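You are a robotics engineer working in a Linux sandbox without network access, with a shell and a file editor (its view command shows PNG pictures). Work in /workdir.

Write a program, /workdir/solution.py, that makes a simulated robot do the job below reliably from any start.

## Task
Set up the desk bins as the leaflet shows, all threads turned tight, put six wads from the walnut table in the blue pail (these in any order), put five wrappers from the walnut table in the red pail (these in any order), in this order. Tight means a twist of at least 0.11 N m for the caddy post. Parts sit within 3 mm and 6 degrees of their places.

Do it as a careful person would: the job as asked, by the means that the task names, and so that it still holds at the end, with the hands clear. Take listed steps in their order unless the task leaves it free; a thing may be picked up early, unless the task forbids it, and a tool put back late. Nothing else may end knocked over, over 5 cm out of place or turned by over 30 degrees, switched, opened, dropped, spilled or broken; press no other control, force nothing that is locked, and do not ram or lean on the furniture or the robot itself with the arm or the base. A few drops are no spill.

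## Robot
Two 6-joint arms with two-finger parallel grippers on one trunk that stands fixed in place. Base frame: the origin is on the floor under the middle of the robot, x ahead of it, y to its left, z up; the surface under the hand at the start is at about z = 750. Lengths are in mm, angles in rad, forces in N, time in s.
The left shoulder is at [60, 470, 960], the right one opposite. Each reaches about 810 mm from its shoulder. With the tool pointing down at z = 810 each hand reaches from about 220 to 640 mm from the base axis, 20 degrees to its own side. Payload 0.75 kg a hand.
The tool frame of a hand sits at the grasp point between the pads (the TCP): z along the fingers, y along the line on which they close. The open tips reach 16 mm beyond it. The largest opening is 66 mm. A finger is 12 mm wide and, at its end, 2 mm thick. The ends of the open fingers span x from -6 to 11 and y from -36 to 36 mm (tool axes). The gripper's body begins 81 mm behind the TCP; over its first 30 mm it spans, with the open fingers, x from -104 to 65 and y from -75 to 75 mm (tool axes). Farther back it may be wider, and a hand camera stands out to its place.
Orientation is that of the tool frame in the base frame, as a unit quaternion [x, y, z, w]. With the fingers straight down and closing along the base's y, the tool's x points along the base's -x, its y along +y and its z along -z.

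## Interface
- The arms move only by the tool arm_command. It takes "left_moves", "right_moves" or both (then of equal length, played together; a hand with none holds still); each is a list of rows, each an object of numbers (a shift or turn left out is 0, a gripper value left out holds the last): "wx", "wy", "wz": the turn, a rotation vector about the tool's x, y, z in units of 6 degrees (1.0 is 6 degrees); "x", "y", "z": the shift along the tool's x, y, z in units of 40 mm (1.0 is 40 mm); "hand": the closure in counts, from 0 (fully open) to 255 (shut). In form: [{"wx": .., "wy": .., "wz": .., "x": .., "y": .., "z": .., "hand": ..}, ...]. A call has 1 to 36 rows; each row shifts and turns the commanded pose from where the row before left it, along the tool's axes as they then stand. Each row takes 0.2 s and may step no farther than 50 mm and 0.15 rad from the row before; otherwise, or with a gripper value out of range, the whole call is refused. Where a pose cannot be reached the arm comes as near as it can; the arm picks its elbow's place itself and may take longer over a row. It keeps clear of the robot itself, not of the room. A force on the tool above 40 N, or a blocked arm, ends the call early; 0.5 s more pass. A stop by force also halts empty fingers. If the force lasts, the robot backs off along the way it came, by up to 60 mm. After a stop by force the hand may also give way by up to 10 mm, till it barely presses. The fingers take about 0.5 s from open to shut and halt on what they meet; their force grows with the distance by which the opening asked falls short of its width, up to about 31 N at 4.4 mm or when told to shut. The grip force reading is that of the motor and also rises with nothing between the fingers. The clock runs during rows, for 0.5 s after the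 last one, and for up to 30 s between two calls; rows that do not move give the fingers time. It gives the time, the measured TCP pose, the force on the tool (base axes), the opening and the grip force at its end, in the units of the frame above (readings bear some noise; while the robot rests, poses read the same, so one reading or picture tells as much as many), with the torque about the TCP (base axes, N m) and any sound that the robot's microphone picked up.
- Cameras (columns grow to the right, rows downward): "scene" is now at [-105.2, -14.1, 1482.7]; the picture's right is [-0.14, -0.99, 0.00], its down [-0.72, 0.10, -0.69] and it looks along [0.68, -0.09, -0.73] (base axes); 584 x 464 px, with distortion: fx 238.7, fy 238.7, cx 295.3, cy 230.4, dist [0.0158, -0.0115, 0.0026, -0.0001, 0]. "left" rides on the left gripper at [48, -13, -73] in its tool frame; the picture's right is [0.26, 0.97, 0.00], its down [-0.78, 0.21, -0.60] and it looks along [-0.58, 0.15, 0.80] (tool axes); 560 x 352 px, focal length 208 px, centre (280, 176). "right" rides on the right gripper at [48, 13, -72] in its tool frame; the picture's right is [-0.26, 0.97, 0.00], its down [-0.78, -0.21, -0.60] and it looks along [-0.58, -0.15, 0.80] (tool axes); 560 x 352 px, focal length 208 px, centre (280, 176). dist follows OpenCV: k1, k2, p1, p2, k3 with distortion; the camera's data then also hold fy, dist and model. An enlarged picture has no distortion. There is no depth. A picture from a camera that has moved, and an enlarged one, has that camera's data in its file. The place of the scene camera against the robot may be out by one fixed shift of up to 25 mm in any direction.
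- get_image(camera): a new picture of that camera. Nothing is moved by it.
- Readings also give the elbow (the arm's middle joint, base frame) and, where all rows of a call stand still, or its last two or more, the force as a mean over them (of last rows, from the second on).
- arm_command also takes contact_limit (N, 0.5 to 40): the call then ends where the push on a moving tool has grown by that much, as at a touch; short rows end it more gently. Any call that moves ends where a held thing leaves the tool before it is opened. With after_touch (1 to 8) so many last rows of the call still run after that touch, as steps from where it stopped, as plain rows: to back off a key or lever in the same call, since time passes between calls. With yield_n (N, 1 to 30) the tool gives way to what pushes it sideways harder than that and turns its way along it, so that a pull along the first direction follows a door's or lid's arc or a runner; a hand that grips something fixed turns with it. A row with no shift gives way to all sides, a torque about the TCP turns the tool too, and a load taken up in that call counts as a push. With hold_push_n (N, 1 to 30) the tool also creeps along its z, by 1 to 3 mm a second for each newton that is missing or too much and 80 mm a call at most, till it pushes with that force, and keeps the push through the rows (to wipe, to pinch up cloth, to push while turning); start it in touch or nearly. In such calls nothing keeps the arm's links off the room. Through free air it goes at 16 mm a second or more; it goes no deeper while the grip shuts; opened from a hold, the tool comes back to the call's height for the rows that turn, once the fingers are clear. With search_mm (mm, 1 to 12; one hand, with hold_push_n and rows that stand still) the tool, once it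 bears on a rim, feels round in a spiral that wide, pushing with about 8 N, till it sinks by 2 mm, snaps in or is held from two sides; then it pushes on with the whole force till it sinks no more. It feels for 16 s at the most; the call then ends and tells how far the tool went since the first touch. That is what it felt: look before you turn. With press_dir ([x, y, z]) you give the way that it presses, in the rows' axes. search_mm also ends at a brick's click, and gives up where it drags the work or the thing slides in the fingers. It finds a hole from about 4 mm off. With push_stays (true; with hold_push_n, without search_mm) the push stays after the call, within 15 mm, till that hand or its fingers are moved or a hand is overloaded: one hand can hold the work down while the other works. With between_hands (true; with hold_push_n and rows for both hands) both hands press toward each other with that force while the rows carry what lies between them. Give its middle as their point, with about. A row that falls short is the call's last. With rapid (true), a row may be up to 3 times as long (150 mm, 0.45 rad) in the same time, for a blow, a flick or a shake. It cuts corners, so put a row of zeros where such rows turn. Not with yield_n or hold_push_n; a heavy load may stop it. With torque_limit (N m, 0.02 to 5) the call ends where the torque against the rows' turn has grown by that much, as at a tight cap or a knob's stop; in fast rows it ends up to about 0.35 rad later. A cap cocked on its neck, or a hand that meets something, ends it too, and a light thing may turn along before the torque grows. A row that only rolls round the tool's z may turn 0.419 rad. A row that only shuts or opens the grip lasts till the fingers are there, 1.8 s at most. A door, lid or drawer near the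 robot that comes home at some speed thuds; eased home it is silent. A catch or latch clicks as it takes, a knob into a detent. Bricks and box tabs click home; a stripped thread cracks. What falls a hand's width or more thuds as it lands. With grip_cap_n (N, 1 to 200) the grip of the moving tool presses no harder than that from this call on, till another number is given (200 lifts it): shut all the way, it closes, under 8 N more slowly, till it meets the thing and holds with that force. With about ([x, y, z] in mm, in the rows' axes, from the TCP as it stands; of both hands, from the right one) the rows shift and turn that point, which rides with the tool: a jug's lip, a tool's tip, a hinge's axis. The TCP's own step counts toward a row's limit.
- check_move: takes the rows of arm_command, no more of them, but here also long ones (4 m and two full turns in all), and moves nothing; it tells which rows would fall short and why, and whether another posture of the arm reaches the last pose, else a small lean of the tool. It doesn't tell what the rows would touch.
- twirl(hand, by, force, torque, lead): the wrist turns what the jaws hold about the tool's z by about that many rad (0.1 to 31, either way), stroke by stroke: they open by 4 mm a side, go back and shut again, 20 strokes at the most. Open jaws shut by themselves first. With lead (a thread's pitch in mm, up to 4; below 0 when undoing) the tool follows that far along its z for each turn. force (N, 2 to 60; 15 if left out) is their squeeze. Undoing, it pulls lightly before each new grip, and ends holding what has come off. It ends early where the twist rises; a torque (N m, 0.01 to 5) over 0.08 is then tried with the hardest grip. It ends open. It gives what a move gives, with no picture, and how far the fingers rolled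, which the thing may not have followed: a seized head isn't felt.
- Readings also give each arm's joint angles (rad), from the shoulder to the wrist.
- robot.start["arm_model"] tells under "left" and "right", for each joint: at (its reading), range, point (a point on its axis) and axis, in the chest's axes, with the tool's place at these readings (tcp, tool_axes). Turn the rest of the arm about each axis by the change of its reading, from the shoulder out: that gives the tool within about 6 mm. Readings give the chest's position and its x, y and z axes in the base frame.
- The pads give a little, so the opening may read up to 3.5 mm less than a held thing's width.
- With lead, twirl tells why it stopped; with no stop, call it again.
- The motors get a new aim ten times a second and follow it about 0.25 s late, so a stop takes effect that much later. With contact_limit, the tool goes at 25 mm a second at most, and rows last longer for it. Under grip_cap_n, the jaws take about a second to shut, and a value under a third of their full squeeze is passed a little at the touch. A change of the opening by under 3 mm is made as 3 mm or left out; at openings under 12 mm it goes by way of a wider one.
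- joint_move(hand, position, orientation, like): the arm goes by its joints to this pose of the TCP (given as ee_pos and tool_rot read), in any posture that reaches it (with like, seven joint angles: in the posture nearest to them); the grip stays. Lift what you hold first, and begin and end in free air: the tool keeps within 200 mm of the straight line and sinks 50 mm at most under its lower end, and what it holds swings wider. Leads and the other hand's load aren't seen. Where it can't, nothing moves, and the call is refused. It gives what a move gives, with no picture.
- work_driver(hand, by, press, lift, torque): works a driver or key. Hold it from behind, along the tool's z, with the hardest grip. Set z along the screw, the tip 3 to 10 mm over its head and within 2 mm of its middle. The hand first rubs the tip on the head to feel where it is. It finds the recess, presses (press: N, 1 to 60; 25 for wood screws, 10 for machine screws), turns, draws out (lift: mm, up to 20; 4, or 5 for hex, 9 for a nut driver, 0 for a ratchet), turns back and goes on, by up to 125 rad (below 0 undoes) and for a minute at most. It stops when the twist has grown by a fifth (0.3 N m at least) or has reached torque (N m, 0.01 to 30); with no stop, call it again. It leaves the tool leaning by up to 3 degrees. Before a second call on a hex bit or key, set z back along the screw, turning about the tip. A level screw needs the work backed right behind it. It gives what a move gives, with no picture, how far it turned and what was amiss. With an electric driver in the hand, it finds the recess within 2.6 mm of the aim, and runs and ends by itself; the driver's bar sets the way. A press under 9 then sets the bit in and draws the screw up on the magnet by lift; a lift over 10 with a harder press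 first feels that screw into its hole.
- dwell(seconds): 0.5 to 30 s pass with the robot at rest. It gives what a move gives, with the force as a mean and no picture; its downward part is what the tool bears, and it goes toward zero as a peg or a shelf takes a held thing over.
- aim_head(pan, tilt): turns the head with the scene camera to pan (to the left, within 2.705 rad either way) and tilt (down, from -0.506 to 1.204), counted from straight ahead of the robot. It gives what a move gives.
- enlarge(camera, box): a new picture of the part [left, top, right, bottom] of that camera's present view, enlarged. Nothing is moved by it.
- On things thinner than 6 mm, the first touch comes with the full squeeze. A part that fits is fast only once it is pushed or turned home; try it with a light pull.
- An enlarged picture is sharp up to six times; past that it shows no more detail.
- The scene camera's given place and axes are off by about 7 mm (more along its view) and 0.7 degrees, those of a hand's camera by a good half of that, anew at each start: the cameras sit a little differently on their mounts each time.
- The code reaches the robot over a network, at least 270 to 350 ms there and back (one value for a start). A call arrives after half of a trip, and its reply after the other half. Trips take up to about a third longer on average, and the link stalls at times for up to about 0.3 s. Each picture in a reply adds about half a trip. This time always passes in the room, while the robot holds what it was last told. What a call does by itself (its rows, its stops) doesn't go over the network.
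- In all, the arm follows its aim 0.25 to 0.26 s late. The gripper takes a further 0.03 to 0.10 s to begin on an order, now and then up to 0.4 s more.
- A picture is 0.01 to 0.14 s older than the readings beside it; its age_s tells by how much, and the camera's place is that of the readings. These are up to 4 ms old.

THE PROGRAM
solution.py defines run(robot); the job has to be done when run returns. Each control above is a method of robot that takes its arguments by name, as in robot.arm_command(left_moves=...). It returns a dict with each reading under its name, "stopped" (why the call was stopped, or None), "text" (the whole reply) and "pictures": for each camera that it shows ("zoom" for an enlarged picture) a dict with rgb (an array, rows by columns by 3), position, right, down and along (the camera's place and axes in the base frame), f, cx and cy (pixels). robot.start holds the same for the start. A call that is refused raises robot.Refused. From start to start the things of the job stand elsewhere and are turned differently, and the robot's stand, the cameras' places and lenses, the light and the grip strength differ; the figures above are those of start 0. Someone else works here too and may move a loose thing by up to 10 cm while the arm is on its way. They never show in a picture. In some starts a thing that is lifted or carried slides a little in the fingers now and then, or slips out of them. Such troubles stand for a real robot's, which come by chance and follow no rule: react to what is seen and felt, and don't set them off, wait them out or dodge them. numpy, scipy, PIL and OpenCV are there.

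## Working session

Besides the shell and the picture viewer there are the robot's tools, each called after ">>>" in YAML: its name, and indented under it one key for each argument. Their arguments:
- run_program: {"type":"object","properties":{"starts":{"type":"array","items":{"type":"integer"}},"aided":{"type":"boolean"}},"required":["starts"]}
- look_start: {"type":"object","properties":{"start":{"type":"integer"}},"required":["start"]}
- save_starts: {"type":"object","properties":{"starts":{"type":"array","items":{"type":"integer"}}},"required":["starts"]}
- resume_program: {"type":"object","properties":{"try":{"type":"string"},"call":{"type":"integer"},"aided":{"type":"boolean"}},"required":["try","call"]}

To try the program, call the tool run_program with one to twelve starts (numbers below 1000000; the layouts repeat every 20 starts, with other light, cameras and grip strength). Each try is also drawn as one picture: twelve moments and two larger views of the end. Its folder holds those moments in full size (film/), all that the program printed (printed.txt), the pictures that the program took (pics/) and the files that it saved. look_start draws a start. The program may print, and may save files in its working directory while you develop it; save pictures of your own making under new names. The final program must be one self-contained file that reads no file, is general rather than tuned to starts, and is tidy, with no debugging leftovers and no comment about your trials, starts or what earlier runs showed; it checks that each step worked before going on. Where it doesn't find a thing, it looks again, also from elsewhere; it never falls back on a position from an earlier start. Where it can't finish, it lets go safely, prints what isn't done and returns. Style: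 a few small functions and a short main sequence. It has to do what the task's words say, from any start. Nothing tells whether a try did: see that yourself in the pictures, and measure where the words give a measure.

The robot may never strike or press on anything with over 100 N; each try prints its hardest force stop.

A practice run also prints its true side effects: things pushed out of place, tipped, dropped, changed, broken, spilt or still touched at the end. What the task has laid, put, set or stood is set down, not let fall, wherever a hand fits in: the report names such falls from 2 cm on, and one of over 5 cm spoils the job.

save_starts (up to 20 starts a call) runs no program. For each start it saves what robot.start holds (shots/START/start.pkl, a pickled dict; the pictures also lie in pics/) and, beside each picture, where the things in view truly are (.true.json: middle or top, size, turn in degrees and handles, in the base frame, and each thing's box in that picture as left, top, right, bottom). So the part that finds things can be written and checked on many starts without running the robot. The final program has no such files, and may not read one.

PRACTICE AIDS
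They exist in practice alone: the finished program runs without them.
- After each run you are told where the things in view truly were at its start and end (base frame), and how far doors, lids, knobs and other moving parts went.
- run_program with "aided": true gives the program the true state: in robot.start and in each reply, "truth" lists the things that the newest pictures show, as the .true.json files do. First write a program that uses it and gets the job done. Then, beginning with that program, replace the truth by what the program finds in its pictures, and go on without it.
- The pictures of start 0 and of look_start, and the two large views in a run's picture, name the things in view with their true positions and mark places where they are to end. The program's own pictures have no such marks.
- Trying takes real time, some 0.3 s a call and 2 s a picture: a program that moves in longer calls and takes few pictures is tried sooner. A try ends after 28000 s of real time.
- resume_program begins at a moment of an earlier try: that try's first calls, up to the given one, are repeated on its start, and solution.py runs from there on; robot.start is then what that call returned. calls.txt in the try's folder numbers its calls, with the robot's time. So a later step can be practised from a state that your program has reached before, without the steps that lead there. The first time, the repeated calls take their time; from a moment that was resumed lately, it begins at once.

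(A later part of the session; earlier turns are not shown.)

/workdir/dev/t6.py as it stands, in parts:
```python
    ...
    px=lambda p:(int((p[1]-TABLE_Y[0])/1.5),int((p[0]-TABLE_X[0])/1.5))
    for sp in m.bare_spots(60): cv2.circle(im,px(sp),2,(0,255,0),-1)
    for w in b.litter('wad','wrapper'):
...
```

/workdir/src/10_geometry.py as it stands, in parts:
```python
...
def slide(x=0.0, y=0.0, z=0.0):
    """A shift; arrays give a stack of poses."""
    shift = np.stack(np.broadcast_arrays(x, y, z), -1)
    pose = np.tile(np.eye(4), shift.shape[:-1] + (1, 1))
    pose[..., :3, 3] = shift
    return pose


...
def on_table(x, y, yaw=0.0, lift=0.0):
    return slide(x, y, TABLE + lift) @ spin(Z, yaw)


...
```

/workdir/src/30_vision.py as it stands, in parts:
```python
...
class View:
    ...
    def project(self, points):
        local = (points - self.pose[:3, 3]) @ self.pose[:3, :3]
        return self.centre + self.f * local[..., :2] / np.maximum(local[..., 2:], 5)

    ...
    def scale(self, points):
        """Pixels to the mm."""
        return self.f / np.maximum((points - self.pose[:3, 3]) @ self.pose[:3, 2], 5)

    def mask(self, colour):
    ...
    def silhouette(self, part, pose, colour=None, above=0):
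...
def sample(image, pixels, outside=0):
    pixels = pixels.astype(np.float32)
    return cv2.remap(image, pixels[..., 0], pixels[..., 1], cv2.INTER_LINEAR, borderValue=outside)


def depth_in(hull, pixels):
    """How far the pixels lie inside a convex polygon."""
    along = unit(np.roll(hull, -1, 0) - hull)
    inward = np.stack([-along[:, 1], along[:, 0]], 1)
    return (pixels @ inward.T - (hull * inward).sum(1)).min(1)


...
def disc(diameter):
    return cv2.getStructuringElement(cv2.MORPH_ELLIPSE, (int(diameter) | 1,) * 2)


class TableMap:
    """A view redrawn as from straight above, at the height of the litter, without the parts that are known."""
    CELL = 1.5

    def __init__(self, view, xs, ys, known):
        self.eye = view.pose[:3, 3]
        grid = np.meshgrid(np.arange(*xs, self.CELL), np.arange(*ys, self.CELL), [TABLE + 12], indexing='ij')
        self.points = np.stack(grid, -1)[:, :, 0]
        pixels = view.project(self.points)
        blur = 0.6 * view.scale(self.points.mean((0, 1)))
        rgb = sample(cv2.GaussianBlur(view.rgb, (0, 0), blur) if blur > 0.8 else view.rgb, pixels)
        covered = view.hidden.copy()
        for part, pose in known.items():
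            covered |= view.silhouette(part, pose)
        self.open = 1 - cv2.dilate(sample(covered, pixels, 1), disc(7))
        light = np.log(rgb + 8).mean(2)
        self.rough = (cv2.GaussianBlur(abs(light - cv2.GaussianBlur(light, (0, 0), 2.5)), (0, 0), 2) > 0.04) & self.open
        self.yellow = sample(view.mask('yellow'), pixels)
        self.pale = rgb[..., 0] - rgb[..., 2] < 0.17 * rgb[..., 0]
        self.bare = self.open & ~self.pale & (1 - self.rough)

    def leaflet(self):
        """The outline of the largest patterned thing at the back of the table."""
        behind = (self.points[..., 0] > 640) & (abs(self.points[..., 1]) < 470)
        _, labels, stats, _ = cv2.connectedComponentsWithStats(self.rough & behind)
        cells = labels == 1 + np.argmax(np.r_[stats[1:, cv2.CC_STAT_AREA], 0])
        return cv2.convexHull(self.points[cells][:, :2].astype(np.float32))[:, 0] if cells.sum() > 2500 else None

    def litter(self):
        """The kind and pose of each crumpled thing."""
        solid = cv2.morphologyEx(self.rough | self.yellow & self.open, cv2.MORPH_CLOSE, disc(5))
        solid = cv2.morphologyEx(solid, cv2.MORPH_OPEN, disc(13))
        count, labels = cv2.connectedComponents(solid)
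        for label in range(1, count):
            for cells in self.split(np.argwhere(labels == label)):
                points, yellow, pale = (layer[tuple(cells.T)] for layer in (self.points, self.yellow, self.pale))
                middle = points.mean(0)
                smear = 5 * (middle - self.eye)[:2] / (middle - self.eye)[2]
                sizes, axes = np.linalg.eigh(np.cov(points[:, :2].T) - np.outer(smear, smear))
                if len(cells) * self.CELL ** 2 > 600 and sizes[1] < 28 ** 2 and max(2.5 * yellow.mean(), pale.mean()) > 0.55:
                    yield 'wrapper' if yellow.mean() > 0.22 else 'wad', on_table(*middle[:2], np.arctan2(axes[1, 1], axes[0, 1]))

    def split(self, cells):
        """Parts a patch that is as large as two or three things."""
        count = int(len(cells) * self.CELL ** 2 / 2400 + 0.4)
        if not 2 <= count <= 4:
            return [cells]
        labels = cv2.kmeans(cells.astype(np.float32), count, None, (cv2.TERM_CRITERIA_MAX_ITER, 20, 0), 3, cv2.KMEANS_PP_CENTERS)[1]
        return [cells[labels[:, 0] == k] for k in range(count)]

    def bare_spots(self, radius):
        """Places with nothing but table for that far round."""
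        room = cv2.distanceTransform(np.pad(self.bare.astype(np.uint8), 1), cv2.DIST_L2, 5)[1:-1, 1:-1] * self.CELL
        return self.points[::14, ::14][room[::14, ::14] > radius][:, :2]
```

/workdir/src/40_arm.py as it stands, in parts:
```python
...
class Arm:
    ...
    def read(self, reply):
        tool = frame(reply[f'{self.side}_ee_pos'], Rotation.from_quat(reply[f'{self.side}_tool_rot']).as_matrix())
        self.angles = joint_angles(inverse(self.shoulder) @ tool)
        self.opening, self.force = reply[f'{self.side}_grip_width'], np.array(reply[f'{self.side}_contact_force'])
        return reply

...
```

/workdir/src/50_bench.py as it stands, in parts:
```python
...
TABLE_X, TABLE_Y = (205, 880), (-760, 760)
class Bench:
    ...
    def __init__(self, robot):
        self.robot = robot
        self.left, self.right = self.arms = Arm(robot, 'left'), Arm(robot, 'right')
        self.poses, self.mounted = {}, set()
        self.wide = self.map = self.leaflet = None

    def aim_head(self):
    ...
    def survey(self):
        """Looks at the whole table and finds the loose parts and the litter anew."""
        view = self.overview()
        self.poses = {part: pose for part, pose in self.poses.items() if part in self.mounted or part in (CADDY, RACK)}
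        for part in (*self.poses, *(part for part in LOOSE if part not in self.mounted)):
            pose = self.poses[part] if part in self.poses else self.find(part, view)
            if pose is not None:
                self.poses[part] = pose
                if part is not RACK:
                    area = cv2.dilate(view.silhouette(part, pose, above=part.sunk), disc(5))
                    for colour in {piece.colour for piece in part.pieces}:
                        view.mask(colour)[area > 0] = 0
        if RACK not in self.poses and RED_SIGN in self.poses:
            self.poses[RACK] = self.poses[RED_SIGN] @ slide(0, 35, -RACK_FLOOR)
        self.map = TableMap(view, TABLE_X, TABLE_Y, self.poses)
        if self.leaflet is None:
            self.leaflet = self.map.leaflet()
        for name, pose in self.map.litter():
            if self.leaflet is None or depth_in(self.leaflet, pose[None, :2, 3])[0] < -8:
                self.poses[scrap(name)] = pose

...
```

View /tmp/m.png

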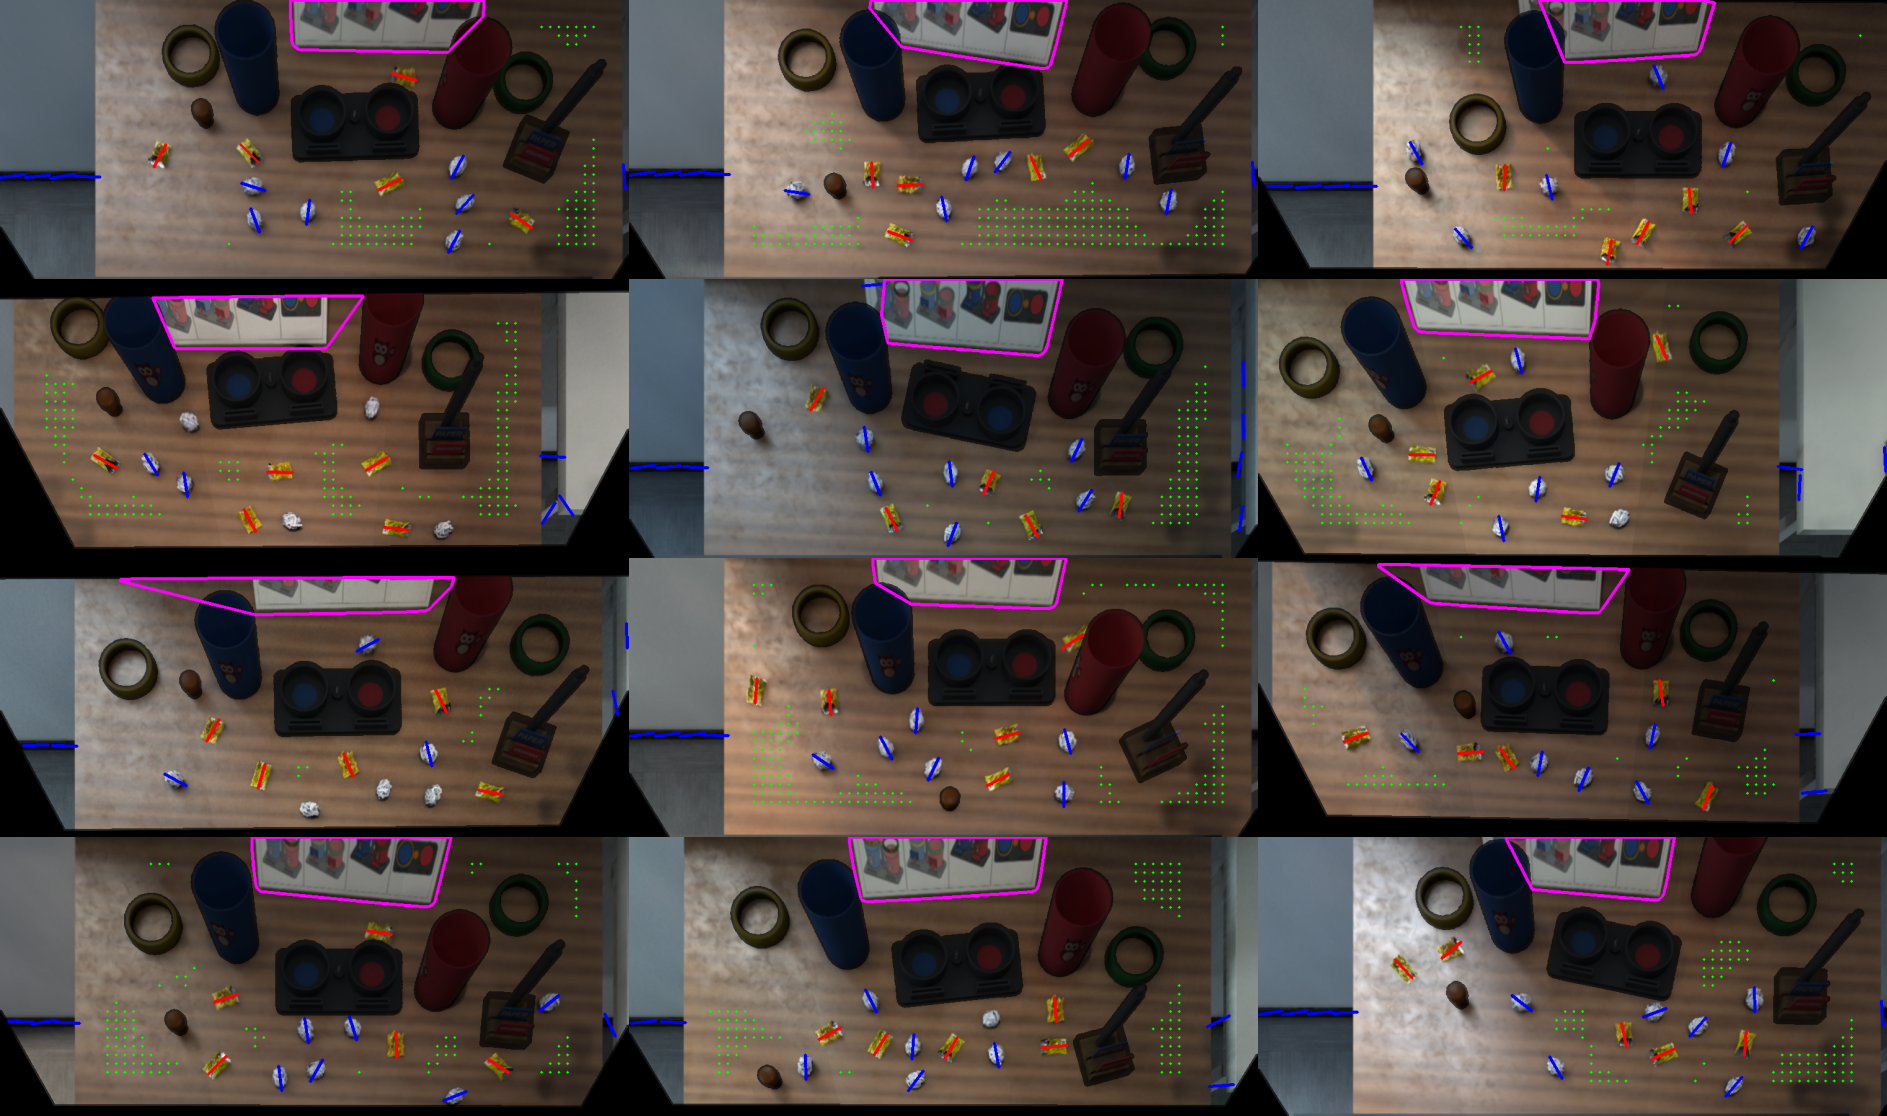

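```bash
cd /workdir; python3 - <<'E'
import re
p='src/30_vision.py';s=open(p).read()
i=s.index('class TableMap:')
s=s[:i]+'''class TableMap:
    """A view redrawn as from straight above, at the height of the litter, without the parts that are known."""
    CELL = 1.5

    def __init__(self, view, xs, ys, known):
        self.eye = view.pose[:3, 3]
        grid = np.meshgrid(np.arange(*xs, self.CELL), np.arange(*ys, self.CELL), [TABLE + 12], indexing='ij')
        self.points = np.stack(grid, -1)[:, :, 0]
        pixels = view.project(self.points)
        blur = 0.6 * view.scale(self.points.mean((0, 1)))
        colour = np.log(8 + sample(cv2.GaussianBlur(view.rgb, (0, 0), blur) if blur > 0.8 else view.rgb, pixels))
        covered = view.hidden | (view.hsv[..., 2] < 0.5)
        for part, pose in known.items():
            covered |= view.silhouette(part, pose)
        self.open = 1 - cv2.dilate(sample(covered, pixels, 1), disc(9))
        self.open &= self.between_edges(colour)
        self.light = colour.mean(2)
        grain = abs(self.light - cv2.GaussianBlur(self.light, (0, 0), 2.5))
        self.rough = (cv2.GaussianBlur(grain, (0, 0), 2) > 0.04) & self.open
        self.yellow = sample(view.mask('yellow'), pixels)
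        self.bare = self.open & (1 - cv2.morphologyEx(self.rough, cv2.MORPH_OPEN, disc(7)))

    def between_edges(self, colour):
        """Marks the columns between the table's left and right edge."""
        ys = self.points[0, :, 1]
        steps = np.linalg.norm(np.roll(colour, 4, 1) - np.roll(colour, -4, 1), axis=2)
        edges = ys[np.ma.median(np.ma.array(steps, mask=self.open == 0), axis=0).filled(1) > 0.13]
        return (ys > max(edges[edges < -430], default=-np.inf)) & (ys < min(edges[edges > 430], default=np.inf))

    def leaflet(self):
        """Points on the largest patterned thing at the back of the table."""
        behind = (self.points[..., 0] > 640) & (abs(self.points[..., 1]) < 470)
        _, labels, stats, _ = cv2.connectedComponentsWithStats(self.rough & behind)
        cells = labels == 1 + np.argmax(np.r_[stats[1:, cv2.CC_STAT_AREA], 0])
        return self.points[cells & (cells.sum() > 2500)][:, :2]

    def litter(self):
        """The kind and pose of each crumpled thing."""
        solid = cv2.morphologyEx(self.rough | self.yellow & self.open, cv2.MORPH_CLOSE, disc(5))
        count, labels = cv2.connectedComponents(cv2.morphologyEx(solid, cv2.MORPH_OPEN, disc(13)))
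        for label in range(1, count):
            patch = labels == label
            around = self.light[(cv2.dilate(patch.astype(np.uint8), disc(15)) > patch) & (self.open > 0)]
            for cells in self.split(np.argwhere(patch)):
                points, yellow, light = (layer[tuple(cells.T)] for layer in (self.points, self.yellow, self.light))
                middle = points.mean(0)
                smear = 5 * (middle - self.eye)[:2] / (middle - self.eye)[2]
                sizes, axes = np.linalg.eigh(np.cov(points[:, :2].T) - np.outer(smear, smear))
                pale = len(around) and np.percentile(light, 85) > np.median(around) + 0.05
                if len(cells) * self.CELL ** 2 > 600 and sizes[1] < 28 ** 2 and (pale or yellow.mean() > 0.22):
                    yield 'wrapper' if yellow.mean() > 0.22 else 'wad', on_table(*middle[:2], np.arctan2(axes[1, 1], axes[0, 1]))

    def split(self, cells):
        """Parts a patch that is as large as two or three things."""
        count = int(len(cells) * self.CELL ** 2 / 2400 + 0.4)
        if not 2 <= count <= 4:
            return [cells]
        labels = cv2.kmeans(cells.astype(np.float32), count, None, (cv2.TERM_CRITERIA_MAX_ITER, 20, 0), 3, cv2.KMEANS_PP_CENTERS)[1]
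        return [cells[labels[:, 0] == k] for k in range(count)]

    def bare_spots(self, radius):
        """Places with nothing but table for that far round."""
        room = cv2.distanceTransform(np.pad(self.bare.astype(np.uint8), 1), cv2.DIST_L2, 5)[1:-1, 1:-1] * self.CELL
        return self.points[::14, ::14][room[::14, ::14] > radius][:, :2]

'''
open(p,'w').write(s)
p='src/50_bench.py';s=open(p).read()
s=s.replace('''        if self.leaflet is None:
            self.leaflet = self.map.leaflet()
        for name, pose in self.map.litter():
            if self.leaflet is None or depth_in(self.leaflet, pose[None, :2, 3])[0] < -8:
''','''        self.leaflet = cv2.convexHull(np.vstack([self.leaflet, self.map.leaflet()]).astype(np.float32))[:, 0]
        for name, pose in self.map.litter():
            if depth_in(self.leaflet, pose[None, :2, 3])[0] < -8:
''')
s=s.replace("        self.wide = self.map = self.leaflet = None\n","        self.wide = self.map = None\n        self.leaflet = np.array([[TABLE_X[1], -100], [TABLE_X[1], 100], [TABLE_X[1] + 50, 0]])\n")
s=s.replace('''        self.map = TableMap(''','''        if BLUE_SIGN not in self.poses and RED_SIGN in self.poses and RED_SIGN not in self.mounted:
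            self.poses[BLUE_SIGN] = self.poses[RACK] @ slide(z=RACK_FLOOR)  # hidden behind the red one
        self.map = TableMap(''')
open(p,'w').write(s)
E
sed -i 's/m.bare_spots(60)/m.bare_spots(45)/' dev/t6.py; python3 dev/t6.py; grep -h -i -E "short|reach" runs/00[3-8]*/printed.txt | cut -c1-400 | head -5
```

```text
20 1.0s bpa:1 rpa:1 yri:0 gri:0 kkn:0 rsi:0/0 bsi:1/2 ppo:1 6 5 [3. 2. 3. 2. 3. 2.]
21 1.0s bpa:1 rpa:1 yri:0 gri:0 kkn:0 rsi:1/1 bsi:1/1 ppo:0 6 5 [2. 1. 3. 6. 1. 3.]
22 0.9s bpa:1 rpa:1 yri:0 gri:0 kkn:0 rsi:0/0 bsi:0/0 ppo:0 6 5 [9. 4. 1. 7. 2. 1.]
23 0.8s bpa:0 rpa:1 yri:0 gri:0 kkn:0 rsi:0/0 bsi:0/0 ppo:0 6 5 [2. 5. 3. 6. 5. 4.]
24 1.0s bpa:0 rpa:1 yri:0 gri:0 kkn:0 rsi:0/0 bsi:0/0 ppo:0 7 5 [4. 3. 3. 3. 3. 1.]
25 0.8s bpa:1 rpa:0 yri:0 gri:0 kkn:0 rsi:0/-0 bsi:0/-0 ppo:0 6 5 [6. 1. 3. 2. 3. 4.]
26 0.6s bpa:0 rpa:1 yri:0 gri:0 kkn:0 rsi:1/0 bsi:1/0 ppo:1 6 5 [4. 3. 1. 4. 5. 2.]
27 0.9s bpa:1 rpa:1 yri:0 gri:0 kkn:0 rsi:1/0 bsi:1/0 ppo:0 6 5 [1. 2. 2. 5. 3. 3.]
28 0.7s bpa:0 rpa:1 yri:0 gri:0 kkn:1 rsi:0/0 bsi:1/0 ppo:1 6 5 [4. 3. 4. 9. 2. 3.]
29 0.9s bpa:1 rpa:1 yri:0 gri:0 kkn:1 rsi:0/0 bsi:0/0 ppo:1 6 5 [3. 3. 2. 3. 2. 1.]
30 1.0s bpa:1 rpa:1 yri:0 gri:1 kkn:0 rsi:1/0 bsi:1/0 ppo:1 6 5 [1. 2. 3. 1. 3. 5.]
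31 1.0s bpa:1 rpa:0 yri:1 gri:0 kkn:0 rsi:1/-0 bsi:1/0 ppo:1 6 5 [2. 3. 3. 3. 3. 2.]
right hand out of reach, approached as far as the arm can: row 3 (row 3: the arm is stretched; short by 25.0 mm and 0.0 rad)
{'stopped': None, 'text': 'right hand would fall short: row 1 (row 1: the arm is stretched; short by 80.0 mm and 0.0 rad; no clear posture reaches the last pose from here)', 'right hand would fall short': 'row 1 (row 1: the arm is stretched; short by 80.0 mm and 0.0 rad; no clear posture reaches the last pose from here)', 'pictures': {}}
right 2 cmd [ 479.6 -187.1  964.5] err [ 3.2 -5.5  3.8] rot [5.4 0.8 0.5] None F [-3.2 -3.3  0.3] w 66.0 t 264.6 ['right hand out of reach, approached as far as the arm can: row 2 (row 2: joint 6 at its end (1 is at the shoulder); short by 9.0 mm and 0.105 rad)']
right 12 cmd [ 598.7 -232.9  960. ] err [-13.5 -15.9   5.3] rot [ 0.1  0.  -0.2] None F [-1.8 -1.3  1.5] w 37.9 t 10.5 ['right hand out of reach, approached as far as the arm can: row 12 (row 12: the arm is stretched; short by 20.0 mm and 0.0 rad)']
right 13 cmd [ 557.  -141.3 1000. ] err [-24.9 -41.1   5.8] rot [ 0.1  0.2 -4.7] None F [-3.4 -2.7  0.1] w 37.9 t 10.6 ['right hand out of reach, approached as far as the arm can: row 12 (row 12: the arm is stretched; short by 9.0 mm and 0.017 rad)']
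```

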